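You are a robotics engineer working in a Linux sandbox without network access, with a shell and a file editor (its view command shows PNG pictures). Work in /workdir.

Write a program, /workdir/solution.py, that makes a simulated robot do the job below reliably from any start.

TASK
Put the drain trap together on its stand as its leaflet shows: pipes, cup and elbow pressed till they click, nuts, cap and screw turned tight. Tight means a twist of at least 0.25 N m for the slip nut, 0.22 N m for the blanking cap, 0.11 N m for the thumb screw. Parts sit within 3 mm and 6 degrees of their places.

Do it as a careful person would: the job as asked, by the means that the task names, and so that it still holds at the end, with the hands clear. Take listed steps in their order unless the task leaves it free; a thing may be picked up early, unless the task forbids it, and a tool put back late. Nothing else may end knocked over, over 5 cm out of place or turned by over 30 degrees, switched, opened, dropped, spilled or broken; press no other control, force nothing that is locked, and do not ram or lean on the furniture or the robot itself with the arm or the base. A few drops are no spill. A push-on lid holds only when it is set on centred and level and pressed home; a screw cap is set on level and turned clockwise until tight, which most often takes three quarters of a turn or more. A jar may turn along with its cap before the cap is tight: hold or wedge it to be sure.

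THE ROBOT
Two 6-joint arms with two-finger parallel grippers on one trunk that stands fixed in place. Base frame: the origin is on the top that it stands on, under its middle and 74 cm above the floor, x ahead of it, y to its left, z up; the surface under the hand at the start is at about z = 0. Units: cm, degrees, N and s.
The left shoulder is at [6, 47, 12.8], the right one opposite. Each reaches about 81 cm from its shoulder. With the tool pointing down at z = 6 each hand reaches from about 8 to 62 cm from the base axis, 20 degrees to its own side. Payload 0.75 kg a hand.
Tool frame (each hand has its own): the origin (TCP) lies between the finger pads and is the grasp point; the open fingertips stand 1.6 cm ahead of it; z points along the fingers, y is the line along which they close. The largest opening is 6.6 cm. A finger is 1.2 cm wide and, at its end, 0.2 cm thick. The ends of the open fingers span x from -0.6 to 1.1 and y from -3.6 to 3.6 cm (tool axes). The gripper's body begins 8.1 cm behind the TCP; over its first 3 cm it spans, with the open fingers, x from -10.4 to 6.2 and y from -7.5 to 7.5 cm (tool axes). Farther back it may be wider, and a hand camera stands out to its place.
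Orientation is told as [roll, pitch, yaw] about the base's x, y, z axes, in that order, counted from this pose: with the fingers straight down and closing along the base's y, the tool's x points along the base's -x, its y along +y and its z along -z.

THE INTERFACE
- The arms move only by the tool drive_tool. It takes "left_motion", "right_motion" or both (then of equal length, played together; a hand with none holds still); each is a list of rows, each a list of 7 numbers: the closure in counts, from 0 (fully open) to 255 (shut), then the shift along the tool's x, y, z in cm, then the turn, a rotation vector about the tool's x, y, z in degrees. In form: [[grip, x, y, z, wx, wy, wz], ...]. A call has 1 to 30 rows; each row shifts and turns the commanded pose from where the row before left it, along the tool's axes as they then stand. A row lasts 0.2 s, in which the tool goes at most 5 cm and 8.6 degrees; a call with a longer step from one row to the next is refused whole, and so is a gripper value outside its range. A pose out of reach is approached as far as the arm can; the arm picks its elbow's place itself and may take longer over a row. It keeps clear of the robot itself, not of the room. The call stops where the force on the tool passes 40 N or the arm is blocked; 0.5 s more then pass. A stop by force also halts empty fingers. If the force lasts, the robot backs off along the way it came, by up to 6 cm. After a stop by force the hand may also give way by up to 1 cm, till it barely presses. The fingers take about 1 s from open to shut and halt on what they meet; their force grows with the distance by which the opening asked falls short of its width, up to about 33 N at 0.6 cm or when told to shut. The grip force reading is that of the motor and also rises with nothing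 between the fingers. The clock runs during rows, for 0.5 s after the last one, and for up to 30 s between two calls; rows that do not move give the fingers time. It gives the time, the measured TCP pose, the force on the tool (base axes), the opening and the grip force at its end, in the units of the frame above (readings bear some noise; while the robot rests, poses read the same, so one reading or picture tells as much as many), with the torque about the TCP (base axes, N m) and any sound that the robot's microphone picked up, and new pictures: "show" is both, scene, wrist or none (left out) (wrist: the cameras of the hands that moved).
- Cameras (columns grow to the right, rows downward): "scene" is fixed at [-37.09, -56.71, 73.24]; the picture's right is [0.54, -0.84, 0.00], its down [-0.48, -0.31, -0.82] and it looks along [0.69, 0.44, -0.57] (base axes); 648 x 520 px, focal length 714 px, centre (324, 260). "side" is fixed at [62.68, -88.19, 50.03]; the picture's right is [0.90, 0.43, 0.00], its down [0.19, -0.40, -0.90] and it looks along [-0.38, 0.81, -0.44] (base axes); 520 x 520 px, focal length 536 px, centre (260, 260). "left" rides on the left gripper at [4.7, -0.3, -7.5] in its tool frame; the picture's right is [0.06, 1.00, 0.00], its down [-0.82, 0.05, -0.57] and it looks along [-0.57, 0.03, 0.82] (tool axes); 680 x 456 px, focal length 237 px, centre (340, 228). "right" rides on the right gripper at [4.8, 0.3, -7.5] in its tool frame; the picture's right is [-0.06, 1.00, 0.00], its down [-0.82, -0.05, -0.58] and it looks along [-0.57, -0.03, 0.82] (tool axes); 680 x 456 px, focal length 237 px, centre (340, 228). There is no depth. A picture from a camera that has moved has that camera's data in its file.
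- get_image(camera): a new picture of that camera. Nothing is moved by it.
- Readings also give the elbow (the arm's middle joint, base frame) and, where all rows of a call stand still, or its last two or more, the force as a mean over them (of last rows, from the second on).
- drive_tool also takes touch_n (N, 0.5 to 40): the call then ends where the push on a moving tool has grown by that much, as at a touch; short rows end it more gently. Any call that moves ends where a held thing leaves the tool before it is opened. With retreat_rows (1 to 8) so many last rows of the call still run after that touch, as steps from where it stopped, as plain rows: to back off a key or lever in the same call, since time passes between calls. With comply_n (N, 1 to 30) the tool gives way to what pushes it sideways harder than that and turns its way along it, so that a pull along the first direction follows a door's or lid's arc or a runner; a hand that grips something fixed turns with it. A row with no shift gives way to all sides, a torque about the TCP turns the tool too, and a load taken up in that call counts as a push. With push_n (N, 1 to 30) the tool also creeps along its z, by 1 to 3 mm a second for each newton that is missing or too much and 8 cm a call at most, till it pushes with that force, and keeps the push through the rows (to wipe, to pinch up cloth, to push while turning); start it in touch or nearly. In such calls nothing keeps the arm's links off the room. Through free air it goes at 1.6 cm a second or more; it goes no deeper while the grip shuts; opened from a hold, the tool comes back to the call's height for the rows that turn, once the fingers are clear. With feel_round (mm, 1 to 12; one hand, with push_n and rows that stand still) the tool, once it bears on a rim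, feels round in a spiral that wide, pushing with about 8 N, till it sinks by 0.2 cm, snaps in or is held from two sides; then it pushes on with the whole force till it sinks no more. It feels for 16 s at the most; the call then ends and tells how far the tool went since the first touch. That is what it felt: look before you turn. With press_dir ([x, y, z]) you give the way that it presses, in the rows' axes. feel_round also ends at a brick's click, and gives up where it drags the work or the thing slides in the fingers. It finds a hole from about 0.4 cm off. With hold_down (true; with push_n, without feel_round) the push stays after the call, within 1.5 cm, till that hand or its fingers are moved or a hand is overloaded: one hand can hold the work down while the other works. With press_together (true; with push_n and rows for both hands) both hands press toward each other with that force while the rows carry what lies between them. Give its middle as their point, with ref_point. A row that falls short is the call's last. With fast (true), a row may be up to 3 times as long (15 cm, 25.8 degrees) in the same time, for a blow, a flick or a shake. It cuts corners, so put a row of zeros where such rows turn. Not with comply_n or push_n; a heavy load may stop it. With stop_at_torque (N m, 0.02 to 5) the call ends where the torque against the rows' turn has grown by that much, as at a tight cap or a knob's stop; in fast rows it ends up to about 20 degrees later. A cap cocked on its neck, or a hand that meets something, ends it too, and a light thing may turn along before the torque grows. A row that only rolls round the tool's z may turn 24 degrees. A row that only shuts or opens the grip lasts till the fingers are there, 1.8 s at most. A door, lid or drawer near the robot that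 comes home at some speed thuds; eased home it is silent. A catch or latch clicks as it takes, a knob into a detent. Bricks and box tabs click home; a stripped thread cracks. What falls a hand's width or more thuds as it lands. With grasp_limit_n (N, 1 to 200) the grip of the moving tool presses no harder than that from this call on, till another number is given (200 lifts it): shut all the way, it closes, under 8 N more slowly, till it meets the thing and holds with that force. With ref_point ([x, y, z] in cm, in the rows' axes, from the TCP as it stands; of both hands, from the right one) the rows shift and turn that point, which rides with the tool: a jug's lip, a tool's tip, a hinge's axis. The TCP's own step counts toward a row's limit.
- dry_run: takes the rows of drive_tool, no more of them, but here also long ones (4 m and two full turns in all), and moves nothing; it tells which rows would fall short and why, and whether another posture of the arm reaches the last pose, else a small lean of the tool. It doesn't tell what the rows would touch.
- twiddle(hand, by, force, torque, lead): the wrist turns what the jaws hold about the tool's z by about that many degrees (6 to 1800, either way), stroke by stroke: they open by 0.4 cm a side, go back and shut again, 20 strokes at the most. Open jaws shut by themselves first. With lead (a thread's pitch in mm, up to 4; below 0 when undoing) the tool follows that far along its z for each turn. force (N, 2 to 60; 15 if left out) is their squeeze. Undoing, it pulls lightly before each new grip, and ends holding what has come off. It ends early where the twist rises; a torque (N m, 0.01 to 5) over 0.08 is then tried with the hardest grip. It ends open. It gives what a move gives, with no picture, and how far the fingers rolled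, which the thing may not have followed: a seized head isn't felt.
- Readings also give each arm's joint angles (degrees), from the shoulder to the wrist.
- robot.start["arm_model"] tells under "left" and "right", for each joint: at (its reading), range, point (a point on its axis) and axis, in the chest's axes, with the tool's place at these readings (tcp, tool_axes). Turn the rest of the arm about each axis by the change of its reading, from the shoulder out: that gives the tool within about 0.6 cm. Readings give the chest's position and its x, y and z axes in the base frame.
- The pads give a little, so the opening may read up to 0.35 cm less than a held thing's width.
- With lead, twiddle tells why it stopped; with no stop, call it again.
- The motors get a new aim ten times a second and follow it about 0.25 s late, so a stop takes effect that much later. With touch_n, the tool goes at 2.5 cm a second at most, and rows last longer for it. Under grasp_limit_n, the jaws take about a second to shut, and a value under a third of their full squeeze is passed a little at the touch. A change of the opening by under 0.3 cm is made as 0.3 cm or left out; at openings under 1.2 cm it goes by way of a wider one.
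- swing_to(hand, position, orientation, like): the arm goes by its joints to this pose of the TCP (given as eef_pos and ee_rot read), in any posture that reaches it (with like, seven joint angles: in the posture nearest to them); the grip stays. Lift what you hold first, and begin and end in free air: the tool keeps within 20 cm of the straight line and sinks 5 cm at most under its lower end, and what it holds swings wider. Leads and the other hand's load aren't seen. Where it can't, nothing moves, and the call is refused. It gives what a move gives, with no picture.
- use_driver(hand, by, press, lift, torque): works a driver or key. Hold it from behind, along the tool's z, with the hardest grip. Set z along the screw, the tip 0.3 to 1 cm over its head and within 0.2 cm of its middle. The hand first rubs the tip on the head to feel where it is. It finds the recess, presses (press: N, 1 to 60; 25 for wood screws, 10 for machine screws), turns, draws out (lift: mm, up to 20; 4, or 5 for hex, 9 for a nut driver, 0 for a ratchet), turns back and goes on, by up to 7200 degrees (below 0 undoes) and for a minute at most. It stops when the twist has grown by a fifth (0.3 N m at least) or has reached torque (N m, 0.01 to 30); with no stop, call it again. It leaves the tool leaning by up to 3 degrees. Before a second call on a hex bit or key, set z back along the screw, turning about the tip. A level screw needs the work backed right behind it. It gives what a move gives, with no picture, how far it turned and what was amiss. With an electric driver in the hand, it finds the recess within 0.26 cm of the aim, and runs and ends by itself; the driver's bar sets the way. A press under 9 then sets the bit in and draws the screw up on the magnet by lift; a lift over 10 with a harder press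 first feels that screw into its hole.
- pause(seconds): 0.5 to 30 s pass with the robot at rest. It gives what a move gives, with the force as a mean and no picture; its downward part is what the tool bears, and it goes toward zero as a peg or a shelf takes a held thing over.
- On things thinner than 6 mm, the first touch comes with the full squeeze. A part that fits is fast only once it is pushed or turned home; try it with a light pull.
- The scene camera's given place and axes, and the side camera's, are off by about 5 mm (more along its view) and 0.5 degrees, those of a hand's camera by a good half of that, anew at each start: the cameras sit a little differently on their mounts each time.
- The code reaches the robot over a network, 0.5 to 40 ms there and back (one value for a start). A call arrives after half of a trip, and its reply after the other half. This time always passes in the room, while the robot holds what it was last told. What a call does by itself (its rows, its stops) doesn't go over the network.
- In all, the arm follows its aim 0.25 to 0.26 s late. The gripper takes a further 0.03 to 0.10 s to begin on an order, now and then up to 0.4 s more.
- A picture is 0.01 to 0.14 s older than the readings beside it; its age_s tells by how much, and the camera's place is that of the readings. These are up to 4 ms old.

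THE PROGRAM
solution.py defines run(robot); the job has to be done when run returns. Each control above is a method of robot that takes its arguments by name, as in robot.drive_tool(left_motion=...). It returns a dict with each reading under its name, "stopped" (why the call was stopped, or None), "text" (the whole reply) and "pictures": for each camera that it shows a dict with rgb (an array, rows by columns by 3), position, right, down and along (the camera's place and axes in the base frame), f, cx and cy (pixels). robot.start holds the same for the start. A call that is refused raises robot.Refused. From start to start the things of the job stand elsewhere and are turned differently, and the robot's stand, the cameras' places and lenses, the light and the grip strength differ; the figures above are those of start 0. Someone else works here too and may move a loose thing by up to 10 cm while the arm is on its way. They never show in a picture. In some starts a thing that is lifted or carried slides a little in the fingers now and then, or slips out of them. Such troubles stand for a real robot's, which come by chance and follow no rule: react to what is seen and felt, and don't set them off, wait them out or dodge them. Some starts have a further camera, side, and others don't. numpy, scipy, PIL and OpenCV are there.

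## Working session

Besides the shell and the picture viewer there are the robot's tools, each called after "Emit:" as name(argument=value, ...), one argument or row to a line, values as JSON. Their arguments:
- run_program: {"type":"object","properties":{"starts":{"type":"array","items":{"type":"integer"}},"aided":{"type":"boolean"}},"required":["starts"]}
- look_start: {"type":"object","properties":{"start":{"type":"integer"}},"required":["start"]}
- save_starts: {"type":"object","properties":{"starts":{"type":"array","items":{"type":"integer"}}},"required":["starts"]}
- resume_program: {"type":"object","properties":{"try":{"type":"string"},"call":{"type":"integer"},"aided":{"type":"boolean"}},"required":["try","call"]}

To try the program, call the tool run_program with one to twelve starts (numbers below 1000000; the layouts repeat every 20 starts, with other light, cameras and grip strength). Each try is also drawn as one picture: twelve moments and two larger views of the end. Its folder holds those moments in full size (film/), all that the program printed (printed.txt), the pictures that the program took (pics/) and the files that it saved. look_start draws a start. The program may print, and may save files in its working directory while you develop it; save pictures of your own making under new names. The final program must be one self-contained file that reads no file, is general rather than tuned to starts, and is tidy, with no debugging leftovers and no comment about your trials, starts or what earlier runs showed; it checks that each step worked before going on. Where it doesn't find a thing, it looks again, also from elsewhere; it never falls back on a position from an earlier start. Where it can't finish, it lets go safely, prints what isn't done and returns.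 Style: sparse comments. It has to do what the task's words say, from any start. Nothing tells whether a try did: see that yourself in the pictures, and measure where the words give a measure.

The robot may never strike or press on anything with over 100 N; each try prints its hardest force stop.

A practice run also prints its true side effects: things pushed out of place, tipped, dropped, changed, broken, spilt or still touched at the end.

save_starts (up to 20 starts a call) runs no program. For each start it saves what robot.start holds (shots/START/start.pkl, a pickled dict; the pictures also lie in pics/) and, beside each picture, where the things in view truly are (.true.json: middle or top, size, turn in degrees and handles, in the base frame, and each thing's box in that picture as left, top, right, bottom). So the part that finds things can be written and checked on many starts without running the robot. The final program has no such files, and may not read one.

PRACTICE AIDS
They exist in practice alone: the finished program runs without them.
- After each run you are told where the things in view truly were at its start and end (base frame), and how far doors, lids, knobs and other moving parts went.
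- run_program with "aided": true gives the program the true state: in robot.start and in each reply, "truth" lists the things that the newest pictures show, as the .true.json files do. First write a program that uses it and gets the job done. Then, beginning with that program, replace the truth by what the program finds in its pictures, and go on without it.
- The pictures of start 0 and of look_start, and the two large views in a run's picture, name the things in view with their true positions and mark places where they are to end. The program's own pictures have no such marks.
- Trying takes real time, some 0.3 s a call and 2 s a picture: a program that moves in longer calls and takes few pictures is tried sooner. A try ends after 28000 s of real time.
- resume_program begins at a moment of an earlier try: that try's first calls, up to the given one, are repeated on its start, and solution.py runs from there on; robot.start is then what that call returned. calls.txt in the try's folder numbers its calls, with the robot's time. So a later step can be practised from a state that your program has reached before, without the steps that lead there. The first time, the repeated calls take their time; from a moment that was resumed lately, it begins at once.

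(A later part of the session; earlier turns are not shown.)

```bash
cd /workdir; cat src/c_fit.py src/d_hand.py src/e_kin.py
```

```text
# ---------------------------------------------------------------- pictures and edge fitting

class View:
    """One picture with its camera's pose T; free marks the pixels that no finger covers."""

    def __init__(self, picture, T=None):
        self.rgb = picture["rgb"]
        self.f, self.c = picture["f"], np.array([picture["cx"], picture["cy"]]) - 0.5
        if T is None:
            u, _, vt = np.linalg.svd(np.column_stack([picture[k] for k in ("right", "down", "along")]))
            T = pose(picture["position"], u @ vt)
        self.T = T
        self.free = np.zeros(self.rgb.shape[:2], np.uint8)
        self.free[2:-2, 2:-2] = 1
        self._tensor = self._maps = None

    @property
    def eye(self):
        return self.T[:3, 3]

    def project(self, X):
        P = (np.asarray(X) - self.eye) @ self.T[:3, :3]
        return P[..., :2] / np.maximum(P[..., 2:], 0.3) * self.f + self.c, P[..., 2]

    def rays(self, uv):
        uv = np.asarray(uv, float)
        return np.concatenate([(uv - self.c) / self.f, np.ones(uv.shape[:-1] + (1,))], -1) @ self.T[:3, :3].T

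    def on_level(self, uv, z):
        d = self.rays(uv)
        return self.eye + d * (z - self.eye[2]) / np.minimum(d[..., 2:], -1e-3)

    def look_up(self, image, uv):
        ij = np.clip(np.rint(uv).astype(int), 0, [image.shape[1] - 1, image.shape[0] - 1])
        return image[ij[..., 1], ij[..., 0]]

    def tensor(self):
        if self._tensor is None:
            img = cv2.GaussianBlur(np.sqrt(self.rgb.astype(np.float32) + 40) * 26, (0, 0), 0.6)
            gx, gy = (cv2.Scharr(img, -1, i, 1 - i, scale=1 / 32) for i in (1, 0))
            mean = np.full((1, 3), 1 / 3, np.float32)
            self._tensor = cv2.merge([cv2.transform(a * b, mean) for a, b in ((gx, gx), (gx, gy), (gy, gy))])
        return self._tensor

    def maps(self):
        """Half-size maps of how near an edge of each of eight directions is."""
        if self._maps is None:
            J = self.tensor()
            a, b = J[..., 0] - J[..., 2], 2 * J[..., 1]
            size = np.sqrt(a * a + b * b)
            ridge = size > 0.75 * cv2.dilate(size, np.ones((3, 3), np.uint8))
            strength = (size / (size + 40) * ridge * self.free).astype(np.float32)
            a, b = a / (size + 1e-6), b / (size + 1e-6)
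            maps = []
            for k in range(8):
                m = strength * np.clip(3 * (a * math.cos(k * math.pi / 4) + b * math.sin(k * math.pi / 4)) - 1.8, 0, 1)
                m = cv2.dilate(m, np.ones((3, 3), np.uint8))[::2, ::2]
                maps.append(np.maximum(m, 0.6 * cv2.dilate(m, np.ones((3, 3), np.uint8))))
            self._maps = np.array(maps)
        return self._maps

    def lighten(self):
        self._tensor = self._maps = None

    def edges(self, solids, blockers=(), step=3.0):
        """The visible edge points of placed shapes: places, tangents and weights."""
        found = []
        for shape, T in solids:
            eye = (self.eye - T[:3, 3]) @ T[:3, :3]
            e = shape.edges(eye, step * max(norm(eye - shape.centre), 6) / self.f)
            e[:, :9] = (e[:, :9].reshape(-1, 3) @ T[:3, :3].T).reshape(-1, 9)
            e[:, :3] += T[:3, 3]
            found.append(e)
        e = np.concatenate(found)
        uv, depth = self.project(e[:, :3])
        e = e[(depth > 2) & (self.look_up(self.free, uv) > 0)]
        e = e[cast(list(solids) + list(blockers), self.eye, e[:, :3] + 0.012 * e[:, 6:9] - self.eye) > 0.999]
        return e[:, :3], e[:, 3:6], e[:, 9]

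    def lines(self, X, tangent, centre):
        """Pixels, edge normals, and how the pixels move with a twist about centre."""
        uv, depth = self.project(X)
        R = self.T[:3, :3]
        G = (R.T[None, :2] * self.f - (uv - self.c)[:, :, None] * R[:, 2]) / depth[:, None, None]
        t = np.einsum("nij,nj->ni", G, tangent)
        n = np.c_[-t[:, 1], t[:, 0]] / (np.linalg.norm(t, axis=1)[:, None] + 1e-9)
        return uv, n, np.concatenate([G, np.cross((X - centre)[:, None], G)], 2)

    def peaks(self, uv, n, reach):
        """Offsets and strengths of the four best edges along each normal."""
        d = np.arange(-reach - 1, reach + 2, dtype=np.float32)
        at = (uv[:, None] + d[:, None] * n[:, None]).astype(np.float32)
        J = cv2.remap(self.tensor(), at, None, cv2.INTER_LINEAR, borderMode=cv2.BORDER_REPLICATE)
        nx, ny = n[:, :1], n[:, 1:]
        across = J[..., 0] * nx * nx + 2 * J[..., 1] * nx * ny + J[..., 2] * ny * ny
        g = np.sqrt(np.maximum(across, 0))
        clean = np.maximum(3 * across - 2 * (J[..., 0] + J[..., 2]), 0)[:, 1:-1]
        a, b, c = g[:, :-2], g[:, 1:-1], g[:, 2:]
        strength = ((b >= a) & (b > c)) * clean / (clean + 25) * (0.6 + 0.4 * clean / (clean + 300))
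        strength = strength * cv2.remap(self.free, at, None, cv2.INTER_NEAREST)[:, 1:-1]
        offset = d[1:-1] + np.clip(0.5 * (c - a) / np.maximum(2 * b - a - c, 1e-6), -0.5, 0.5)
        best = np.argsort(-strength, 1)[:, :4]
        return np.take_along_axis(offset, best, 1), np.take_along_axis(strength, best, 1)


class Fit:
    def __init__(self, T, C=None, score=0.0, count=0, cost=0.0):
        self.T, self.C, self.score, self.count, self.cost = T, C, score, count, cost


def refine(views, edges_of, T, C, start=None, reach=6, rounds=3):
    """Moves a model from start till its edges lie on the pictures'; (T, C) is what was known before."""
    centre, info = T[:3, 3].copy(), np.linalg.inv(C)
    now = T if start is None else start
    fit = Fit(now, C)
    for left in range(rounds, 0, -1):
        rows = []
        for view in views:
            X, tangent, w = edges_of(view, now)
            if len(X):
                uv, n, G = view.lines(X, tangent, centre)
                rows.append((np.einsum("ni,nij->nj", n, G), w, *view.peaks(uv, n, 3 + (reach if left > 1 else 0))))
        if not rows:
            return Fit(now, C)
        J, w, offset, strength = (np.concatenate(a) for a in zip(*rows))
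        gone, d = untwist(now @ inv(T), centre), np.zeros(6)
        widest = max(0.5 * reach * (left - 1) / max(rounds - 1, 1), 1.0)
        for sigma in np.geomspace(widest, max(0.5 * widest, 0.7), 5):
            r = offset - (J @ d)[:, None]
            like = strength * np.exp(-0.5 * (r / sigma) ** 2)
            share = like / (0.15 + like.sum(1, keepdims=True)) * (w / (2.0 * sigma ** 2 + 1.0))[:, None]
            H = info + (J * share.sum(1)[:, None]).T @ J
            d = np.linalg.solve(H, J.T @ (share * offset).sum(1) - info @ gone)
        now = twist(d, centre) @ now
        match = (strength * np.exp(-0.5 * (offset - (J @ d)[:, None]) ** 2)).max(1)
        fit = Fit(now, np.linalg.inv(H), float(match @ w / w.sum()), float(w.sum()), float((gone + d) @ info @ (gone + d)))
    return fit


def search(views, edges_of, T, C, tries=1500, keep=3, reach=4):
    """Like refine, for a model that may lie many pixels off: samples the uncertainty first."""
    centre, rng = T[:3, 3], np.random.default_rng(0)
    root, tables = np.linalg.cholesky(C), []
    for view in views:
        X, tangent, w = edges_of(view, T)
        if len(X):
            k = np.linspace(0, len(X) - 1, min(len(X), 220)).astype(int)
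            uv, n, G = view.lines(X[k], tangent[k], centre)
            way = np.rint(np.arctan2(n[:, 1], n[:, 0]) * 8 / math.pi).astype(int) % 8
            tables.append((view.maps(), way, (uv / 2 + 0.5).astype(np.float32), (G @ root / 2).astype(np.float32),
                           w[k] * len(X) / len(k)))
    if not tables:
        return Fit(T, C)
    total = sum(t[4].sum() for t in tables)

    def merit(Z):
        value = 0
        for maps, way, uv, G, w in tables:
            ij = ((G.reshape(-1, 6) @ Z.T.astype(np.float32)).reshape(len(G), 2, -1) + uv[:, :, None]).astype(np.int32)
            value = value + w @ maps[way[:, None], np.clip(ij[:, 1], 0, maps.shape[1] - 1), np.clip(ij[:, 0], 0, maps.shape[2] - 1)]
        return value / total - 0.004 * (Z * Z).sum(1)

    G = np.concatenate([t[3] for t in tables]).reshape(-1, 6)
    value, vectors = np.linalg.eigh(G.T @ G * 2 / len(G))
    pixels = 2 * np.sqrt(np.maximum(value, 1e-9))
    Z = rng.normal(size=(tries, 6)) * np.where(pixels > 2.5, 1.2, 0) @ vectors.T
    Z[0] = 0
    for jitter in (3.0, 2.0, 1.2):
        Z = Z[np.argsort(-merit(Z))[:40]]
        steps = rng.normal(size=(400, 6)) * np.minimum(jitter / pixels, 0.5) @ vectors.T
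        Z = np.r_[Z, np.repeat(Z, 10, 0) + steps]
    chosen = []
    for z in Z[np.argsort(-merit(Z))[:120]]:
        if len(chosen) < keep and all(norm((z - other) @ vectors * pixels) > 3.5 for other in chosen):
            chosen.append(z)
    fits = [refine(views, edges_of, T, C, twist(root @ z, centre) @ T, reach) for z in chosen]
    return max(fits, key=lambda fit: fit.score - 0.003 * fit.cost)


def edges_for(shapes, blockers=(), step=3.0):
    return lambda view, T: view.edges(place(shapes, T), blockers, step)


# ---------------------------------------------------------------- the hand

# Points of one finger in tool axes, with y counted outward from its gripping face.
FINGER_EDGES = np.array([[(0.67, 0, 1.555), (0.0, 0, 1.535)], [(-0.18, 0.017, 1.26), (-2.37, 0.63, -4.77)],
                         [(0.96, -0.03, 1.49), (1.81, 1.84, -2.73)]])
FINGER_HULL = np.array([(0.85, 0, 1.58), (-0.15, 0, 1.55), (-2.7, 0.7, -5.7), (2.25, 2.4, -4.0), (1.95, 0.55, -3.85),
                        (2.55, 0.6, -5.9), (2.5, 7, -4.8), (-2.7, 7, -6.5)])


def finger_points(points, gap, side):
    return (points + [0, gap / 2, 0]) * [1, side, 1]


def finger_edges(view, T):
    X, tangent = [], []
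    for side in (-1, 1):
        for (a, b), n in zip(finger_points(FINGER_EDGES, view.gap, side), (10, 40, 30)):
            X.append(np.linspace(a, b, n))
            tangent.append(np.tile(unit(b - a), (n, 1)))
    X = np.concatenate(X)
    return apply(T, X), np.concatenate(tangent) @ T[:3, :3].T, np.ones(len(X))


def hand_view(picture, mount, tool, gap):
    view = View(picture, mount)
    for side in (-1, 1):
        hull = cv2.convexHull(np.rint(view.project(finger_points(FINGER_HULL, gap, side))[0]).astype(np.int32))
        cv2.fillConvexPoly(view.free, hull, 0)
        cv2.polylines(view.free, [hull], True, 0, 5)
    view.T = tool @ mount
    return view


# Sections of a finger: z, least and most x, least and most y.
SECTIONS = np.array([(1.56, -0.2, 0.85, 0, 0.2), (0.8, -0.45, 1.05, 0.03, 0.55), (0, -0.65, 1.25, 0.1, 0.85), (-1, -1, 1.45, 0.2, 1.3),
                     (-2, -1.4, 1.65, 0.3, 1.75), (-3.2, -1.8, 2.0, 0.4, 2.25), (-4.7, -2.4, 2.55, 0.55, 2.6), (-6.6, -2.4, 2.4, 0.55, 2.6)])
FINGER = np.array([(x, y, s[0]) for s in SECTIONS for x, y in ((s[1], s[3]), (s[2], s[3]), (s[1], s[4]), (s[2], s[4]),
                                                               ((s[1] + s[2]) / 2, s[4]))])
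FINGER_SOLIDS = {side: Hull(FINGER * [1, side, 1]) for side in (-1, 1)}
BODY_SOLIDS = [Box((-2.3, -7.6, -10.6), (2.3, 7.6, -7.6)), Box((-3.6, -2.6, -22), (2.6, 2.6, -10.6)), Box((2.3, -0.8, -9.3), (6.3, 0.8, -7.2)),
               Box((-12.3, -2.3, -15), (-3.6, 2.3, -9.9))]
BODY_BALLS = np.array([(x, y, -9.1, 2.0) for x in (-0.7, 0.7) for y in (-6.2, -4, -2, 0, 2, 4, 6.2)] + [
    (-9.2, 0, -12.4, 3.7), (-4.5, 0, -12.5, 2.4), (5.2, 0, -8.2, 1.3), (3.3, 0, -8.5, 1.1), (-0.7, 0, -12.5, 3.3), (0, 0, -16.5, 3.6),
    (0, 0, -20, 4.2)])


def hand_balls(gap):
    """Centres and radii, with a margin, of balls that cover the hand."""
    margin = 0.08 + 0.06 * (1.56 - FINGER[:, 2])
    return (np.vstack([finger_points(FINGER, gap, -1), finger_points(FINGER, gap, 1), BODY_BALLS[:, :3]]),
            np.r_[margin, margin, BODY_BALLS[:, 3] + 0.5])


def hand_solids(T, gap):
    return place(BODY_SOLIDS, T) + [(solid, T @ pose((0, side * gap / 2, 0))) for side, solid in FINGER_SOLIDS.items()]


# ---------------------------------------------------------------- arm kinematics

UPPER, FORE, WRIST = np.array([5.955, 0, 30.0]), 30.0, 19.98
LIMITS = np.array([(-75, 75), (-100, 68), (20, 138), (-170, 170), (-102, 123), (-171, 171)]) * DEG
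DOWN = np.diag([-1.0, 1.0, -1.0])


def turns(axis, a):
    """Rotation matrices about one coordinate axis for an array of angles."""
    a = np.asarray(a, float)
    R = np.zeros(a.shape + (3, 3))
    i, j = (axis + 1) % 3, (axis + 2) % 3
    R[..., axis, axis] = 1
    R[..., i, i] = R[..., j, j] = np.cos(a)
    R[..., j, i] = np.sin(a)
    R[..., i, j] = -R[..., j, i]
    return R


def chain(shoulder, q):
    """Tool poses, elbows, wrists and joint axes for joint angles q (..., 6)."""
    q = np.asarray(q, float)
    pan = turns(2, q[..., 0])
    fore = pan @ turns(1, q[..., 1] + q[..., 2])
    rolled = fore @ turns(2, q[..., 3])
    R = rolled @ turns(1, q[..., 4]) @ turns(2, q[..., 5])
    elbow = shoulder + pan @ turns(1, q[..., 1]) @ UPPER
    wrist = elbow + FORE * fore[..., 2]
    T = np.zeros(q.shape[:-1] + (4, 4))
    T[..., :3, :3], T[..., :3, 3], T[..., 3, 3] = R, wrist + WRIST * R[..., 2], 1
    axes = np.stack([pan[..., 2], pan[..., 1], pan[..., 1], fore[..., 2], rolled[..., 1], R[..., 2]], -2)
    return T, elbow, wrist, axes


def jacobian(shoulder, q):
    T, elbow, wrist, axes = chain(shoulder, q)
    levers = T[:3, 3] - np.array([shoulder, shoulder, elbow, wrist, wrist, wrist])
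    return np.c_[np.cross(axes, levers), axes].T


def solve(shoulder, T, flip=False):
    """Joint angles for tool poses T (..., 4, 4); beyond reach the elbow comes out under its limit."""
    w = T[..., :3, 3] - WRIST * T[..., :3, 2] - shoulder
    r, upper, lean = np.hypot(w[..., 0], w[..., 1]), norm(UPPER), math.atan2(UPPER[0], UPPER[2])
    bend = np.arccos(np.clip((r * r + w[..., 2] ** 2 - upper ** 2 - FORE ** 2) / (2 * upper * FORE), -1, 1))
    q0 = np.arctan2(w[..., 1], w[..., 0])
    q1 = np.arctan2(r, w[..., 2]) - np.arctan2(FORE * np.sin(bend), upper + FORE * np.cos(bend)) - lean
    R = np.swapaxes(turns(2, q0) @ turns(1, q1 + bend + lean), -1, -2) @ T[..., :3, :3]
    s = -1 if flip else 1
    return np.stack([q0, q1, bend + lean, np.arctan2(s * R[..., 1, 2], s * R[..., 0, 2]),
                     s * np.arccos(np.clip(R[..., 2, 2], -1, 1)), np.arctan2(s * R[..., 2, 1], -s * R[..., 2, 0])], -1)
```

```bash
cd /workdir; cat src/f_parts.py src/g_arm.py
```

```text
# ---------------------------------------------------------------- the stand and the parts

BOARD_TOP = 0.9
INLET, OUTLET, BRANCH = np.array([0, 1.07, 10.95]), np.array([0, -7.46, 10.95]), np.array([0, 8.59, 9.48])
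BOARD = Box((-8, -34, 0), (18, 34, BOARD_TOP), 1, 0.3)
PLATE = Box((-5, -12, BOARD_TOP), (5, 12, 1.88), 1, 0.5)
SOCKET = [(0, -3.6, 0), (2.08, -3.6, 0), (2.08, -2.0, 0), (2.17, -2.0, 0.3), (2.17, -0.14), (2.06, 0, 0.4), (1.8, 0, 0.4),
          (1.64, -0.15), (1.64, -2.0, 0.4), (0, -2.0)]
SPOUT = [(0, -2.8, 0), (1.28, -2.8, 0), (1.28, -1.3, 0), (1.37, -1.25, 0), (1.37, -0.3, 0.3), (1.26, 0), (0.66, 0, 0.5),
         (0.66, 0.12, 0), (0.55, 0.23, 0.5), (0, 0.23)]
BEND = [(0, (INLET[1] + OUTLET[1]) / 2 + 4.265 * math.cos(a), 8.3 - 4.265 * math.sin(a)) for a in np.linspace(0, math.pi, 5)]
PIPEWORK = ([rod(a, b, 2.0) for a, b in zip(BEND, BEND[1:])] + [rod((0, 1, 5.6), (0, 9.4, 5.0), 1.2), rod((0, 8.6, 5), (0, 8.6, 7), 1.2),
            Box((-1.2, 7.2, 1.9), (1.2, 9.2, 4.2)), Box((-2.3, -4.6, 1.9), (2.3, -1.8, 3.6))])
MOUTHS = [Lathe(SOCKET, pose(INLET)), Lathe(SOCKET, pose(OUTLET)), Lathe(SPOUT, pose(BRANCH))]
HOLDER = Lathe([(0, 0.9, 0), (0.98, 0.9, 0.3), (0.98, 2.2, 0.5), (0, 2.2)], pose((13.55, 0.05, 0)))
PEGS = [shape for y, r, bar in ((28, 1.45, 2.2), (-28, 1.45, 2.2), (20, 1.72, 3.0), (-20, 0.5, 1.45))
        for shape in (rod((-3.5, y, 0.9), (-3.5, y, 2.1), r), Box((-4.1, y - bar, 0.9), (-2.9, y + bar, 1.8)))]
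LEAFLETS = Box((0, -64, -3), (12, 64, 29.8), at=pose((25.1, 0, 0), turns(1, math.atan(0.5))))
BASKET = Box((-10.2, -71, 0), (21.4, -44, 8.5))
TABLE, WALL = Box((-60, -120, -9), (60, 120, 0)), Box((-60, 64, 0), (60, 90, 120))
LANDMARKS = place([BOARD, PLATE, HOLDER] + MOUTHS, np.eye(4))
SCREENS = place(PIPEWORK, np.eye(4))
ROOM = place(PEGS + [TABLE, WALL, LEAFLETS, BASKET, Box((-5, -66, 8), (16, -49, 12))], np.eye(4))


def ground(P):
    """The height of what bears a loose part, under points P."""
    x, y = P[..., 0], P[..., 1]
    z = np.where((np.abs(x - 5) < 13) & (np.abs(y) < 34), BOARD_TOP, 0)
    return np.maximum(np.where((np.abs(x) < 5) & (np.abs(y) < 12), 1.88, z), (x - 25.1) * 2)


class Part:
    """A part of the trap, with its frame at its middle and z up as it is fitted. Heights given here count from its foot.

    A hold is (height, width, depth of that spot in the fingers). The part is brought to its seat from the height
    lift above it, and let go at the height start."""

    def __init__(self, name, colour, kind, outline, holds, seat, lift, start=0.0, torque=0.0, squeeze=200):
        self.name, self.colour, self.kind, self.lift, self.start = name, colour, kind, lift, start
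        self.torque, self.squeeze = torque, squeeze
        self.half = max(p[1] for p in outline) / 2
        self.radius = max(p[0] for p in outline)
        self.shapes = [Lathe(outline, pose((0, 0, -self.half)))]
        self.skin = self.shapes[0].skin(0.9)
        self.seat = pose(np.add(seat, (0, 0, self.half)))
        self.spins = np.arange(24) * 15 * DEG
        self.holds = [(pose((0, 0, height - self.half)), width, depth) for height, width, depth in holds]
        self.tilts, self.lean, self.sink = np.r_[-7, 7, np.arange(-165, 181, 15)] * DEG, 50 * DEG, 0.0
        self.T = self.in_hand = None
        self.done = False

    def solids(self, T=None):
        return place(self.shapes, self.T if T is None else T)


def ring(inner, outer, thick):
    return [(inner, 0, 0.3), (outer, 0, 0.5), (outer, thick), (inner, thick)]


def pipe(length):
    return [(1.12, 0), (1.47, 0, 0.5), (1.6, 0.15, 0.5), (1.6, length - 1.2), (1.34, length - 1.2, 0.5), (1.34, length), (1.12, length)]


def make_seal(mouth, length):
    """A seal is too soft to be held across; it is pinched by its wall."""
    seal = Part("pipe seal", "blue", "ring", ring(1.66, 2.05, 0.6), [], mouth, length - 1.2, length - 1.85)
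    seal.holds = [(pose((0, y, 0.25)), 0.38, 1.56) for y in (-1.85, 1.85)]
    seal.tilts, seal.sink = np.array([-21, -14, -7, 0, 7, 14, 21]) * DEG, 0.45
    return seal


def make_elbow():
    outline = [(0, 1.2), (1.4, 1.2, 0), (1.4, 0), (1.76, 0), (1.76, 3.9, 0.5), (1.05, 4.6, 0.7), (0, 4.6)]
    elbow = Part("outlet elbow", "grey", "push", outline, [(3.0, 3.52, 0.6)], OUTLET + 3 * EZ, 2.2)
    spout = pose((0, 0, 2.9 - elbow.half), align(EZ, EX))
    elbow.shapes.append(Lathe([(0, 1, 0), (1.5, 1, 0), (1.5, 3.22), (1.25, 3.22), (1.25, 1.9, 0), (0, 1.9)], spout))
    elbow.skin = np.vstack([shape.skin(0.9) for shape in elbow.shapes])
    elbow.holds = [(F @ pose(R=turns(2, a * DEG)), width, 0.6) for a in range(0, 360, 30) for F, width, step in (
        (elbow.holds[0][0], 3.52, 180), (pose((0, 0, 0.7 - elbow.half)), 3.52, 30), (spout @ pose((0, 0, 2.7)), 3.0, 30)) if a % step == 0]
    elbow.seat[:3, :3], elbow.spins = turns(2, -math.pi / 2), np.zeros(1)
    return elbow


def make_parts():
    nut = [(2.23, 0), (2.6, 0), (2.6, 1.97), (1.64, 1.97), (1.64, 1.7, 0.3), (2.23, 1.7, 0)]
    cap = [(0, 1.4), (1.42, 1.4, 0), (1.42, 0), (1.78, 0), (1.78, 1.75, 0.7), (1.65, 1.88, 0.5), (0, 1.88)]
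    cup = [(0.33, 1.3, 0), (1.38, 1.3, 0), (1.38, 0), (1.8, 0), (1.8, 2.06, 0.3), (2.67, 2.06), (2.67, 4.0), (1.88, 4.0, 0.3), (1.88, 4.24, 0.5),
           (1.72, 4.24), (1.72, 2.7, 0.5), (0.33, 2.7)]
    flange = [(0.36, 0, 0.3), (1.62, 0), (1.62, 1.3, 0.3), (2.9, 1.3, 0.5), (2.9, 1.5), (2.8, 1.6, 0.5), (1.5, 1.6), (1.42, 1.5, 0.3), (1.42, 0.3, 0.3),
              (0.36, 0.3)]
    dome = [(0, 3.3), (1.1, 3.3, 0), (1.1, 0), (1.43, 0), (1.43, 3.63, 0.5), (1.27, 3.8, 0.7), (0, 3.8)]
    screw = [(0, 0), (0.28, 0), (0.28, 1.05, 0.3), (0.56, 1.05), (0.56, 2.6, 0.3), (0.87, 2.6), (0.87, 4.1), (0, 4.1)]
    stacks = ((INLET, 8.2), (OUTLET, 6.2))
    parts = [Part("branch washer", "red", "ring", ring(0.73, 1.27, 0.4), [(0.2, 2.54, 1.1)], BRANCH, 1.5, squeeze=5),
             Part("long pipe", "white", "push", pipe(8.2), [(z, 3.2, 0.6) for z in (6.0, 4.6, 3.0, 1.4)], INLET - 2 * EZ, 3.0),
             Part("short pipe", "grey", "push", pipe(6.2), [(z, 3.2, 0.6) for z in (4.0, 2.7, 1.2)], OUTLET - 2 * EZ, 3.0),
             Part("blanking cap", "black", "thread", cap, [(1.05, 3.5, 0.8)], BRANCH - EZ, 2.6, 0.95, 0.22),
             *[make_seal(mouth, length) for mouth, length in stacks],
             *[Part("slip nut", "white", "thread", nut, [(1.1, 5.1, 0.8)], mouth - 1.1 * EZ, length + 0.1, length - 4.5, 0.25) for mouth, length in stacks],
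             Part("waste cup", "white", "push", cup, [(3.1, 5.34, 0.7), (1.0, 3.6, 0.7)], INLET + 5 * EZ, 2.2),
             make_elbow(),
             Part("waste gasket", "black", "ring", ring(1.93, 2.86, 0.4), [(0.2, 5.66, 1.1)], INLET + 9 * EZ, 1.5, squeeze=3),
             Part("waste flange", "metal", "lay", flange, [(1.45, 5.7, 1.1), (0.5, 3.24, 0.9)], INLET + 8.1 * EZ, 2.5),
             Part("thumb screw", "brass", "thread", screw, [(3.4, 1.74, 0.9), (1.8, 1.12, 1.0)], INLET + 7.35 * EZ, 2.1, 0.6, 0.11),
             Part("strainer dome", "metal", "lay", dome, [(2.8, 2.86, 0.7), (1.2, 2.86, 0.7)], INLET + 8.4 * EZ, 4.0)]
    for k, y in ((0, -20), (4, 28), (5, -28), (10, 20)):
        parts[k].T = pose((-3.5, y, 1.8 + parts[k].half))
    return parts


# ---------------------------------------------------------------- one arm

FRICTION = np.array([0.12, 0.92, 0.36, 0.2, 0.28, 0.2]) * DEG
SAG = np.array([0, -0.22, 0.03, 0, 0, 0]) * DEG
WANDER = np.r_[np.ones(3) * 0.05, np.ones(3) * 0.12 * DEG]
OPEN = 6.6


def read_pose(reply, hand):
    roll, pitch, yaw = np.array(reply[hand + "_ee_rot"]) * DEG
    return pose(reply[hand + "_eef_pos"], turns(2, yaw) @ turns(1, pitch) @ turns(0, roll) @ DOWN)


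def counts(gap):
    return float(np.clip(255 * (1 - gap / OPEN), 0, 255))


class Arm:
    """Drives one arm in the stand's frame, and learns from its camera how its readings are off."""

    def __init__(self, robot, name):
        self.robot, self.name, self.side = robot, name, 1 if name == "left" else -1
        start = robot.start
        self.shoulder = np.round(np.add(start["chest position"], start["arm_model"][name]["point"][1]), 1)
        self.take(start)
        self.reset_aim()
        self.grip, self.held = counts(self.gap), None
        self.given_mount = inv(self.read) @ View(start["pictures"][name]).T
        self.mount, self.mount_spread = self.given_mount, spread(0.25, 0.25)
        # joint zeros, the shoulder's place, and a lasting and a passing error of the tool
        self.state = np.r_[np.zeros(6), self.shoulder, np.zeros(12)]
        self.doubt = np.diag(np.r_[np.array([1.2, 1, 1, 2.5, 2.5, 2.5]) * DEG, 1.4, 1.4, 0.3, 0.1, 0.1, 0.1, np.ones(3) * 0.3 * DEG, WANDER] ** 2)
        self.seen_at = self.read

    def take(self, reply):
        self.read = read_pose(reply, self.name)
        self.q = solve(self.shoulder, self.read)
        self.gap, self.angles = reply[self.name + "_finger_gap"], list(reply[self.name + "_joint angles"])
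        self.force = np.array(reply.get(self.name + "_mean force", reply[self.name + "_wrist_force"]))

    @property
    def joints(self):
        return self.q + self.state[:6]

    @property
    def tool(self):
        return self.forward(self.joints)

    def tip(self):
        d = self.state[9:15] + self.state[15:]
        return pose(d[:3], rot(d[3:]))

    def forward(self, joints):
        return chain(self.state[6:9], joints)[0] @ self.tip()

    def inverse(self, T):
        return solve(self.state[6:9], T @ inv(self.tip()))

    def room(self, joints):
        """How far the joints are from their limits; below zero they are out of reach."""
        q = joints - self.state[:6]
        return np.minimum(q - LIMITS[:, 0], LIMITS[:, 1] - q).min(-1)

    def within_reach(self, T):
        wrist = apply(T, (0, 0, -WRIST)) - self.state[6:9]
        return shifted(T, wrist * (min(1, 60.1 / norm(wrist)) - 1))

    def learn_mount(self, picture):
        view = View(picture, self.mount)
        view.gap = self.gap
        fit = search([view], finger_edges, np.eye(4), self.mount_spread)
        if fit.score > 0.45:
            self.mount, self.mount_spread = inv(fit.T) @ self.mount, fit.C + spread(0.02, 0.03)

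    def look(self, landmarks, blockers, picture=None):
        """A picture whose camera pose is fitted to the landmarks; view.sure is the quality of that fit."""
        picture = picture or self.robot.get_image(camera=self.name)["pictures"][self.name]
        self.read = View(picture).T @ inv(self.given_mount)
        self.q = solve(self.shoulder, self.read)
        way, turn = apart(self.read, self.seen_at)
        self.seen_at, keep = self.read, math.exp(-way / 10 - turn / 0.5)
        fade = np.r_[np.ones(15), np.ones(6) * keep]
        fade_in = np.r_[np.ones(6) * 0.03 * DEG, np.zeros(9), WANDER] ** 2 * (1.1 - keep * keep)
        self.state, self.doubt = self.state * fade, self.doubt * np.outer(fade, fade) + np.diag(fade_in)
        tool = self.tool
        view, centre = hand_view(picture, self.mount, tool, self.gap), pose(tool[:3, 3])
        axes = np.kron(np.eye(2), tool[:3, :3])
        F = np.hstack([jacobian(self.state[6:9], self.joints), np.eye(6)[:, :3], axes, axes])
        C = F @ self.doubt @ F.T
        rough = np.trace(C[3:, 3:]) > (1.2 * DEG) ** 2

        def edges_of(_, T):
            return view.edges(place_all(landmarks, T @ inv(centre)), place_all(blockers, T @ inv(centre)) + near, 4.0)

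        near = place(self.held.shapes, tool @ self.held.in_hand) if self.held else []
        fit = search([view], edges_of, centre, C + spread(0.05, 0.2), 8000 if rough else 600, 6 if rough else 2)
        view.sure = fit.score if fit.count > 40 else 0.0
        if view.sure > (0.42 if rough else 0.3):
            before = np.linalg.inv(C + spread(0.05, 0.2))
            d = untwist(inv(fit.T @ inv(centre)), tool[:3, 3])
            gained = np.linalg.inv(fit.C) - before
            mix = self.doubt @ F.T @ np.linalg.inv(np.eye(6) + gained @ C)
            self.state = self.state + mix @ np.linalg.solve(fit.C, d)
            self.doubt = self.doubt - mix @ gained @ F @ self.doubt
            for _ in range(2):
                rest = untwist(twist(F @ mix @ np.linalg.solve(fit.C, d), tool[:3, 3]) @ tool @ inv(self.tool), tool[:3, 3])
                self.state = self.state + self.doubt @ F.T @ np.linalg.solve(F @ self.doubt @ F.T, rest)
            view.T = self.tool @ self.mount
        return view

    def send(self, rows, **options):
        reply = self.robot.drive_tool(**{self.name + "_motion": [[float(v) for v in row] for row in rows]}, **options)
        self.take(reply)
        if reply["stopped"] or "push_n" in options or "comply_n" in options:
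            self.reset_aim()
        return reply

    def reset_aim(self):
        self.aim, self.slack, self.adrift = self.q.copy(), SAG.copy(), True

    def fix_aim(self):
        """After a stop the commanded pose is known only roughly; a swing to it makes it exact again."""
        if self.adrift:
            T = chain(self.shoulder, self.aim)[0]
            R = T[:3, :3] @ DOWN
            angles = math.atan2(R[2, 1], R[2, 2]), -math.asin(R[2, 0]), math.atan2(R[1, 0], R[0, 0])
            try:
                reply = self.robot.swing_to(hand=self.name, position=T[:3, 3].tolist(), orientation=[a / DEG for a in angles], like=self.angles)
            except self.robot.Refused:
                return
            self.take(reply)
            self.slack, self.adrift = SAG.copy(), bool(reply["stopped"])

    def rows(self, aims):
        rows = []
        poses = chain(self.shoulder, np.vstack([self.aim, aims]))[0]
        for A, B in zip(poses, poses[1:]):
            step = inv(A) @ B
            d = np.r_[step[:3, 3], rotvec(step[:3, :3]) / DEG]
            n = int(max(norm(d[:3]) / 4.9, norm(d[3:]) / 8.5)) + 1
            rows += [[self.grip, *(rot(-i / n * d[3:] * DEG) @ d[:3] / n), *(d[3:] / n)] for i in range(n)]
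        self.aim = aims[-1]
        return rows

    def follow(self, path, rest=0, touching=False, then=None, **options):
        """Drives through joint angles, a row each, leading every joint by its friction."""
        path = np.asarray(path) - self.state[:6]
        lead, aims, was = self.aim - self.q - self.slack, [], self.q
        for step, q in zip(np.diff(path, axis=0, prepend=[was]), path):
            lead = np.clip(lead + step * FRICTION / (0.06 * DEG), -FRICTION, FRICTION)
            aims.append(q + self.slack + lead)
        rows = self.rows(np.array(aims))
        self.grip = self.grip if then is None else counts(then)
        rows += [[self.grip] + [0] * 6] * rest
        for i in range(0, len(rows), 30):
            reply = self.send(rows[i:i + 30], **options)
            if reply["stopped"]:
                return reply
        if touching:
            return reply
        lag = self.aim - self.q - self.slack
        moved = ((self.q - was) * lead > 0) & (np.abs(self.q - was) > 0.15 * DEG) & (np.abs(lead) > 0.9 * FRICTION)
        self.slack = self.slack + np.clip(0.45 * (lag - np.where(moved, lead, np.clip(lag, -FRICTION, FRICTION))), -0.4 * DEG, 0.4 * DEG)
        return reply

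    def line(self, T, step=1.5):
        """Joint angles along the straight way to T, eased in and out."""
        now = self.tool
        way, turn = apart(now, T)
        n = int(max(way / step, turn / (5 * DEG))) + 2
        d = untwist(T @ inv(now), now[:3, 3])
        return self.inverse(np.array([twist(d * s, now[:3, 3]) @ now for s in eased(n)]))

    def glide(self, T, step=1.5, **options):
        path = self.line(T, step)
        if self.room(path).min() < -4 * DEG:
            raise Trouble("out of reach")
        return self.follow(path, **options)

    def settle(self, T, within=0.1, point=(0, 0, 0), scale=(1, 1, 1), tries=4):
        """Glides till a point of the tool is near its place."""
        for _ in range(tries):
            off = norm((apply(T, point) - apply(self.tool, point)) * scale)
            if off < within and apart(T, self.tool)[1] < 1.2 * DEG:
                break
            self.glide(T, rest=1)
        return norm((apply(T, point) - apply(self.tool, point)) * scale)

    def roll(self, degrees, step, **options):
        count = math.ceil(abs(degrees) / step)
        for n in [25] * (count // 25) + [count % 25]:
            self.aim = self.aim + [0, 0, 0, 0, 0, degrees * DEG * n / count]
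            reply = self.send([[self.grip, 0, 0, 0, 0, 0, degrees / count]] * n + [[self.grip] + [0] * 6] * 2, **options)
            if reply["stopped"]:
                break
        return reply

    def relax(self):
        self.send(self.rows((self.q + self.slack)[None]))

    def fingers(self, gap, limit=200):
        self.grip = counts(gap)
        return self.send([[self.grip] + [0] * 6] * 2, grasp_limit_n=limit)


def eased(n):
    s = np.arange(1, n + 1) / n
    return s - 0.7 * np.sin(2 * math.pi * s) / (2 * math.pi)
```

```bash
cd /workdir; cat src/h_cell.py src/i_find.py src/j_plan.py
```

```text
# ---------------------------------------------------------------- both arms in the room

LINK = [Lathe([(0, -4), (r, -3), (r, n + 3), (0, n + 4)]) for r, n in ((3.8, 30.6), (3.6, 30.0))]


class Cell:
    """The arms, the parts and what is known of their places."""

    def __init__(self, robot):
        self.robot, self.parts = robot, make_parts()
        self.arms = [Arm(robot, hand) for hand in HANDS]
        self.rng = np.random.default_rng(1)
        self.fixed = LANDMARKS + SCREENS + ROOM

    def other(self, arm):
        return self.arms[arm is self.arms[0]]

    def find_stand(self):
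        pegged = [solid for part in self.parts if part.T is not None for solid in part.solids()]
        pictures = self.robot.start["pictures"]
        for attempt in range(4):
            views = [View(pictures[name]) for name in (("scene",), ("scene", "side"), HANDS, ("scene",))[attempt] if name in pictures]
            wide = 1 + attempt // 2
            fit = max((search(views, lambda view, T: view.edges(place_all(LANDMARKS + pegged, T), (), 6.0),
                              pose((31 + x, y, 0), turns(2, yaw * DEG)), spread((2.5, 2.5, 0.4), (0.4, 0.4, 2)), 2500, 1)
                       for x in range(-9 * wide, 9 * wide + 1, 6) for y in range(-12 * wide, 12 * wide + 1, 6)
                       for yaw in ((0,) if attempt < 3 else (-12, -6, 6, 12))), key=lambda fit: fit.score)
            if fit.score > 0.45:
                break
            pictures = {name: self.robot.get_image(camera=name)["pictures"][name] for name in pictures}
        else:
            raise Trouble("the trap's stand is not in view")
        yaw = math.atan2(fit.T[1, 0], fit.T[0, 0])
        base = inv(pose(fit.T[:3, 3] * [1, 1, 0], turns(2, yaw)))
        feet = [rod(arm.shoulder * [1, 1, 0], arm.shoulder * [1, 1, 0.2], 11) for arm in self.arms]
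        self.fixed = self.fixed + place([rod((0, 0, 0), (0, 0, 12), 7), rod((0, 0, 6), (-22, 0, 60), 4)] + feet, base)
        for arm in self.arms:
            arm.state[0], arm.state[6:9] = -yaw, apply(base, arm.shoulder)
            arm.learn_mount(pictures[arm.name])
            self.look(arm, pictures[arm.name])

    def arm_solids(self, arm, joints=None):
        joints = arm.joints if joints is None else joints
        _, elbow, wrist, _ = chain(arm.state[6:9], joints)
        tool = arm.forward(joints)
        links = [(link, pose(a, align(EZ, b - a))) for link, a, b in zip(LINK, (arm.state[6:9], elbow), (elbow, wrist))]
        return links + hand_solids(tool, arm.gap) + (arm.held.solids(tool @ arm.held.in_hand) if arm.held else [])

    def part_solids(self, but=()):
        held = [arm.held for arm in self.arms]
        return [solid for part in self.parts if part.T is not None and part not in but and part not in held for solid in part.solids()]

    def obstacles(self, arm=None, but=()):
        return self.fixed + self.part_solids(but) + (self.arm_solids(self.other(arm)) if arm else [])

    def free(self, arm, joints, solids, gap=None, loaded=True):
        """The clearance of the arm, and of what it holds, for each set of joint angles."""
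        centres, radii = hand_balls(max(arm.gap, OPEN * (1 - arm.grip / 255)) if gap is None else gap)
        if arm.held and loaded:
            skin = apply(arm.held.in_hand, arm.held.skin)
            centres, radii = np.vstack([centres, skin]), np.r_[radii, np.full(len(skin), 0.1)]
        T, elbow, wrist, _ = chain(arm.state[6:9], joints)
        s = np.linspace(0.17, 1, 6)[:, None]
        links = np.concatenate([wrist[:, None] + s * (elbow - wrist)[:, None], elbow[:, None] + s[:3] * (arm.state[6:9] - elbow)[:, None]], 1)
        return clearance(solids, np.concatenate([spread_over(T @ arm.tip(), centres), links], 1), np.r_[radii, np.full(9, 5.0)])

    def look(self, arm, picture=None):
        known = [part for part in self.parts if part.done]
        return arm.look(LANDMARKS + [solid for part in known for solid in part.solids()],
                        SCREENS + self.part_solids(known) + self.arm_solids(self.other(arm)), picture)

    def route(self, arm, goal, solids, margin=1.5):
        """Joint angles to go by, so that the arm gets to the goal clear of everything."""
        start = arm.joints
        ends = [(arm.forward(j), min(margin, float(self.free(arm, j[None], solids)[0]) - 0.15)) for j in (start, goal)]

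        def passable(a, b):
            joints = np.linspace(a, b, int(np.abs((b - a) * [55, 55, 50, 25, 25, 12]).sum() / 2.0) + 3)
            T = arm.forward(joints)
            need = margin
            for end, least in ends:
                way = np.linalg.norm(T[:, :3, 3] - end[:3, 3], axis=1) + 5 * np.linalg.norm(T[:, :3, :3] - end[:3, :3], axis=(1, 2))
                need = np.minimum(need, least + 0.2 * np.maximum(way - 1, 0))
            return all((self.free(arm, joints[k], solids) >= need[k]).all() for k in (slice(2, None, 5), slice(None)) if len(joints[k]))

        if passable(start, goal):
            return [goal]
        before, after = [(start, [])], [(goal, [goal])]
        for k in range(70):
            for tree, rival in ((before, after), (after, before)):
                if k < 5:
                    node, way = tree[0] if k < 2 else tree[-1]
                    via = arm.inverse(arm.within_reach(shifted(arm.forward(tree[0][0]), (4, 9, 15, 22, 30)[k] * EZ)))
                else:
                    node, way = tree[self.rng.integers(len(tree))]
                    via = node + self.rng.uniform(0, 0.7, 6) * (rival[-1][0] - node) + self.rng.normal(size=6) * [0.15, 0.15, 0.2, 0.3, 0.3, 0.4]
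                if arm.room(via) < 0 or via[4] < 0.2 or not passable(node, via):
                    continue
                way = way + [via] if tree is before else [via] + way
                tree.append((via, way))
                for far, rest in sorted(rival, key=lambda entry: norm(entry[0] - via))[:6]:
                    if passable(via, far):
                        path = [start] + (way + rest if tree is before else rest + way)
                        for i in range(len(path) - 2, 0, -1):
                            if passable(path[i - 1], path[i + 1]):
                                del path[i]
                        return path[1:]
        raise Trouble("no free way for the %s arm" % arm.name)

    def travel(self, arm, T, but=()):
        arm.fix_aim()
        goal = arm.inverse(T)
        if arm.room(goal) < -3 * DEG:
            raise Trouble("out of reach")
        path, was = [], arm.joints
        for via in self.route(arm, goal, self.obstacles(arm, but)):
            poses = arm.forward(np.linspace(was, via, 9))
            way, turn = np.sum([apart(A, B) for A, B in zip(poses, poses[1:])], 0)
            path += list(was + eased(int(max(way / 2.8, turn / (5.5 * DEG))) + 2)[:, None] * (via - was))
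            was = via
        reply = arm.follow(path, rest=1)
        if reply["stopped"]:
            raise Trouble("the %s arm was stopped on its way: %s" % (arm.name, reply["stopped"]))

    def park(self, arm):
        T = pose(arm.state[6:9] + [25, -arm.side * 9, 13], turns(2, -arm.side * 0.5) @ DOWN)
        if apart(arm.tool, T)[0] > 3:
            self.travel(arm, T)


# ---------------------------------------------------------------- finding loose parts

def postures(part):
    """The ways in which a part may be turned where it lies."""
    tilts = {"long pipe": (0, 78, 90, 102, 180), "short pipe": (0, 75, 90, 105, 180), "thumb screw": (72, 90, 108, 180),
             "waste cup": (0, 16, 32, 52, 70, 88, 106, 124, 164, 180), "outlet elbow": (74, 90, 106),
             "strainer dome": (0, 16, 74, 90, 106, 180)}.get(part.name, (0, 15, 30) if part.half < 0.4 else (0, 16, 32, 48, 90, 164, 180))
    rolls = [(tilt, roll) for tilt in tilts for roll in ((-90, 90) if len(part.spins) == 1 else (0,))]
    if len(part.spins) == 1:
        rolls += [(90, roll) for roll in (-110, -70, 70, 110, 180)] + [(0.1, 0), (50, 0)]
    found = []
    for tilt, roll in rolls:
        count = 24 if len(part.spins) == 1 else max(1, round(24 * math.sin(tilt * DEG)))
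        found += list(turns(2, np.arange(count) * 2 * math.pi / count) @ turns(1, tilt * DEG) @ turns(2, roll * DEG))
    return found


def resting(part, R, xy):
    """The height of a part's middle when it rests, turned by R, at each place xy."""
    skin = part.skin @ R.T
    skin = skin[skin[:, 2] < skin[:, 2].min() + 2.2]
    return (ground(np.asarray(xy)[..., None, :] + skin[:, :2]) - skin[:, 2]).max(-1)


def dropped(part, T):
    return pose((T[0, 3], T[1, 3], resting(part, T[:3, :3], T[:2, 3])), T[:3, :3])


def upright_spin(part, T):
    """The same pose, spun about the part's axis so that its y is level."""
    if len(part.spins) == 1 or abs(T[2, 2]) > 0.9995:
        return T
    return T @ pose(R=turns(2, math.atan2(T[2, 1], T[2, 0])))


def locate(part, views, xy, blockers):
    """The best pose of a part that lies near xy."""
    grid = np.stack(np.meshgrid(*[np.arange(-4, 5) * 0.3] * 2), -1).reshape(-1, 2) + xy
    ranked = []
    for R in postures(part):
        places = np.c_[grid, resting(part, R, grid)]
        T, value, total = pose(places[len(places) // 2], R), 0, 1e-6
        for view in views[:2]:
            X, tangent, w = view.edges(part.solids(T), (), 5.0)
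            if len(X):
                uv, n, G = view.lines(X, tangent, T[:3, 3])
                way = np.rint(np.arctan2(n[:, 1], n[:, 0]) * 8 / math.pi).astype(int) % 8
                ij = ((uv[:, :, None] + G[:, :, :3] @ (places - T[:3, 3]).T) / 2 + 0.5).astype(int)
                maps = view.maps()
                value = value + w @ maps[way[:, None], np.clip(ij[:, 1], 0, maps.shape[1] - 1), np.clip(ij[:, 0], 0, maps.shape[2] - 1)]
                total += w.sum()
        ranked.append((np.max(value) / total, pose(places[np.argmax(value)], R)))
    ranked.sort(key=lambda entry: -entry[0])
    fits = [refine(views, edges_for(part.shapes, blockers), T, spread((0.3, 0.3, 0.15), 7), reach=4) for _, T in ranked[:8]]
    return max(fits, key=lambda fit: fit.score)


# ---------------------------------------------------------------- choosing grips

HAND_OVER = 2.0
SPREAD_OPEN = 1.5


class Grips:
    """The ways to hold one part: tool poses in its frame, and what each costs from there to its seat."""

    def __init__(self, cell, part):
        self.cell, self.part = cell, part
        G = np.array([F @ pose(R=DOWN @ turns(1, tilt)) @ pose((0.11 * (0.1 - depth) - 0.12, 0, -depth)) for F, _, depth in part.holds for tilt in part.tilts])
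        width = np.repeat([w for _, w, _ in part.holds], len(part.tilts))
        balls = np.array([[apply(T @ pose((0, 0, -back)), hand_balls(w + 0.5)[0]) for back in np.arange(6) * 0.6] for T, w in zip(G, width)])
        fits = clearance(part.solids(np.eye(4)), balls, hand_balls(0)[1]).min(1) > -0.02
        self.G, self.width = G[fits], width[fits]
        self.spun = np.array([pose(R=turns(2, a)) for a in part.spins])
        self.meetings = {}
        self.outlook = self.seating = {arm: self.seat_costs(arm, self.G, self.width).min(1) for arm in cell.arms}
        for _ in range(2):
            self.outlook = {arm: np.minimum(self.outlook[arm], self.via(self.outlook[cell.other(arm)])) for arm in cell.arms}

    def rate(self, arm, tools, width, solids, worth=None):
        """What tool poses cost for nearness to the joints' limits and to obstacles."""
        joints = arm.inverse(tools)
        room = np.minimum(arm.room(joints), joints[:, 4] - 0.25)
        cost = np.full(len(tools), np.inf)
        use = (room > 0) & (True if worth is None else worth)
        for w in np.unique(width[use]):
            k = np.flatnonzero(use & (width == w))
            free = self.cell.free(arm, joints[k], solids, min(w, OPEN), False)
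            cost[k] = np.where(free > 0, 0.6 * np.exp(-free / 0.25) + 0.8 * np.exp(-room[k] / (8 * DEG)), np.inf)
        return cost

    def seat_costs(self, arm, G, width):
        """For each grip and spin, the cost of taking the part down onto its seat."""
        tools = (shifted(self.part.seat, self.part.start * EZ) @ self.spun @ G[:, None]).reshape(-1, 4, 4)
        width, tilt = np.repeat(width, len(self.spun)), np.arccos(np.clip(-tools[:, 2, 2], -1, 1))
        solids = self.cell.obstacles(but=[self.part])
        cost = self.rate(arm, tools, width + 0.8, solids, tilt < self.part.lean)
        tools[:, 2, 3] += self.part.lift - self.part.start
        cost += 0.5 * self.rate(arm, tools, width + 0.8, solids, np.isfinite(cost))
        return (cost + 3 * tilt / self.part.lean).reshape(len(G), -1)

    def meeting(self, G, width):
        """For a hand that holds the part by G, the cost of the other hand's coming to each grip and spin."""
        solids = hand_solids(G, width) + hand_solids(G, min(width + 1, OPEN))[-2:]
        cost = np.empty((len(self.G), len(self.spun)))
        for w in np.unique(self.width):
            centres, radii = hand_balls(min(w + SPREAD_OPEN, OPEN))
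            tools = (self.spun @ self.G[self.width == w][:, None]).reshape(-1, 4, 4)
            free = clearance(solids, spread_over(tools, centres), radii, 1.5).reshape(-1, len(self.spun))
            cost[self.width == w] = np.where(free > 0.25, HAND_OVER + 1.5 * np.exp(-free / 0.5), np.inf)
        return cost

    def via(self, onward):
        cost = np.full(len(self.G), np.inf)
        for k in np.argsort(onward)[:5]:
            if k not in self.meetings:
                self.meetings[k] = self.meeting(self.G[k], self.width[k]).min(1)
            cost = np.minimum(cost, onward[k] + self.meetings[k])
        return cost

    def pick(self, arms, shun=()):
        """The best arm, grip and opening for taking the part from where it lies."""
        part, best = self.part, (np.inf,)
        grips = (self.spun @ self.G[:, None]).reshape(-1, 4, 4)
        tools, width = part.T @ grips, np.repeat(self.width, len(self.spun))
        lean, slant = np.arccos(np.clip(-tools[:, 2, 2], -1, 1)), np.abs(tools[:, 2, 1])
        solids = self.cell.obstacles(but=[part])
        for arm in arms:
            onward = np.minimum(np.repeat(self.outlook[arm], len(self.spun)), 20)
            for spare, penalty in ((SPREAD_OPEN, 0), (0.8, 0.8)):
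                cost = self.rate(arm, tools, width + spare, solids, (lean < 62 * DEG) & (slant < 0.62))
                cost += 0.5 * self.rate(arm, tools @ pose((0, 0, -5)), width + spare, solids, np.isfinite(cost))
                cost += 0.5 * self.rate(arm, tools, width - 0.3, solids, np.isfinite(cost))
                cost += onward + penalty + 0.7 * lean ** 2 + 1.5 * slant
                for hand, T in shun:
                    cost += 2.0 * (hand is arm) * np.exp(-np.linalg.norm(tools[:, :3, :3] - T[:3, :3], axis=(1, 2)) ** 2 / 0.3)
                k = int(np.argmin(cost))
                if cost[k] < best[0]:
                    best = cost[k], arm, grips[k], width[k], min(width[k] + spare, OPEN)
        if not np.isfinite(best[0]):
            raise Trouble("no grip reaches the " + part.name)
        return best[1:]

    def exchange(self, giver):
        """Where the giver is to hold the part, and the grip by which the other hand takes it."""
        cell, taker, held = self.cell, self.cell.other(giver), inv(self.part.in_hand)
        cost = self.meeting(held, giver.gap + 0.15) + np.minimum(self.outlook[taker], 20)[:, None]
        count = 1500
        places = np.tile(np.eye(4), (count, 1, 1))
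        places[:, :3, :3] = turns(2, cell.rng.uniform(-4, 4, count)) @ turns(1, np.arccos(cell.rng.uniform(0, 1, count))) @ turns(2, cell.rng.uniform(-4, 4, count)) @ DOWN
        middle = (giver.state[7] + taker.state[7]) / 2
        places[:, :3, 3] = cell.rng.uniform((-15, middle - 12, 7), (12, middle + 12, 18), (count, 3))
        solids, best = cell.obstacles(but=[self.part]), (np.inf,)
        giving = self.rate(giver, places, np.full(count, giver.gap), solids) + 0.12 * places[:, 2, 3]
        giving += 0.5 * self.rate(giver, places @ pose((0, 0, -6)), np.full(count, giver.gap + 1), solids, np.isfinite(giving))
        giving[clearance(solids, spread_over(places @ self.part.in_hand, self.part.skin[::3]), far=3.0) < 2.5] = np.inf
        for k in np.argsort(cost, axis=None)[:16]:
            i, j = np.unravel_index(k, cost.shape)
            if cost[i, j] + giving.min() >= best[0]:
                break
            G, width = self.spun[j] @ self.G[i], np.full(count, self.width[i] + SPREAD_OPEN)
            tools = places @ self.part.in_hand @ G
            total = cost[i, j] + giving + self.rate(taker, tools, width, solids, np.isfinite(giving))
            total += 0.5 * self.rate(taker, tools @ pose((0, 0, -6)), width, solids, np.isfinite(total))
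            for n in np.argsort(total)[:4]:
                if total[n] < best[0] and cell.free(taker, taker.inverse(tools[n][None] @ pose((0, 0, -6))), cell.arm_solids(giver, giver.inverse(places[n])))[0] > 1:
                    best = total[n], places[n], G, self.width[i]
        if not np.isfinite(best[0]):
            raise Trouble("the %s cannot be passed to the other hand" % self.part.name)
        return best[1:]
```

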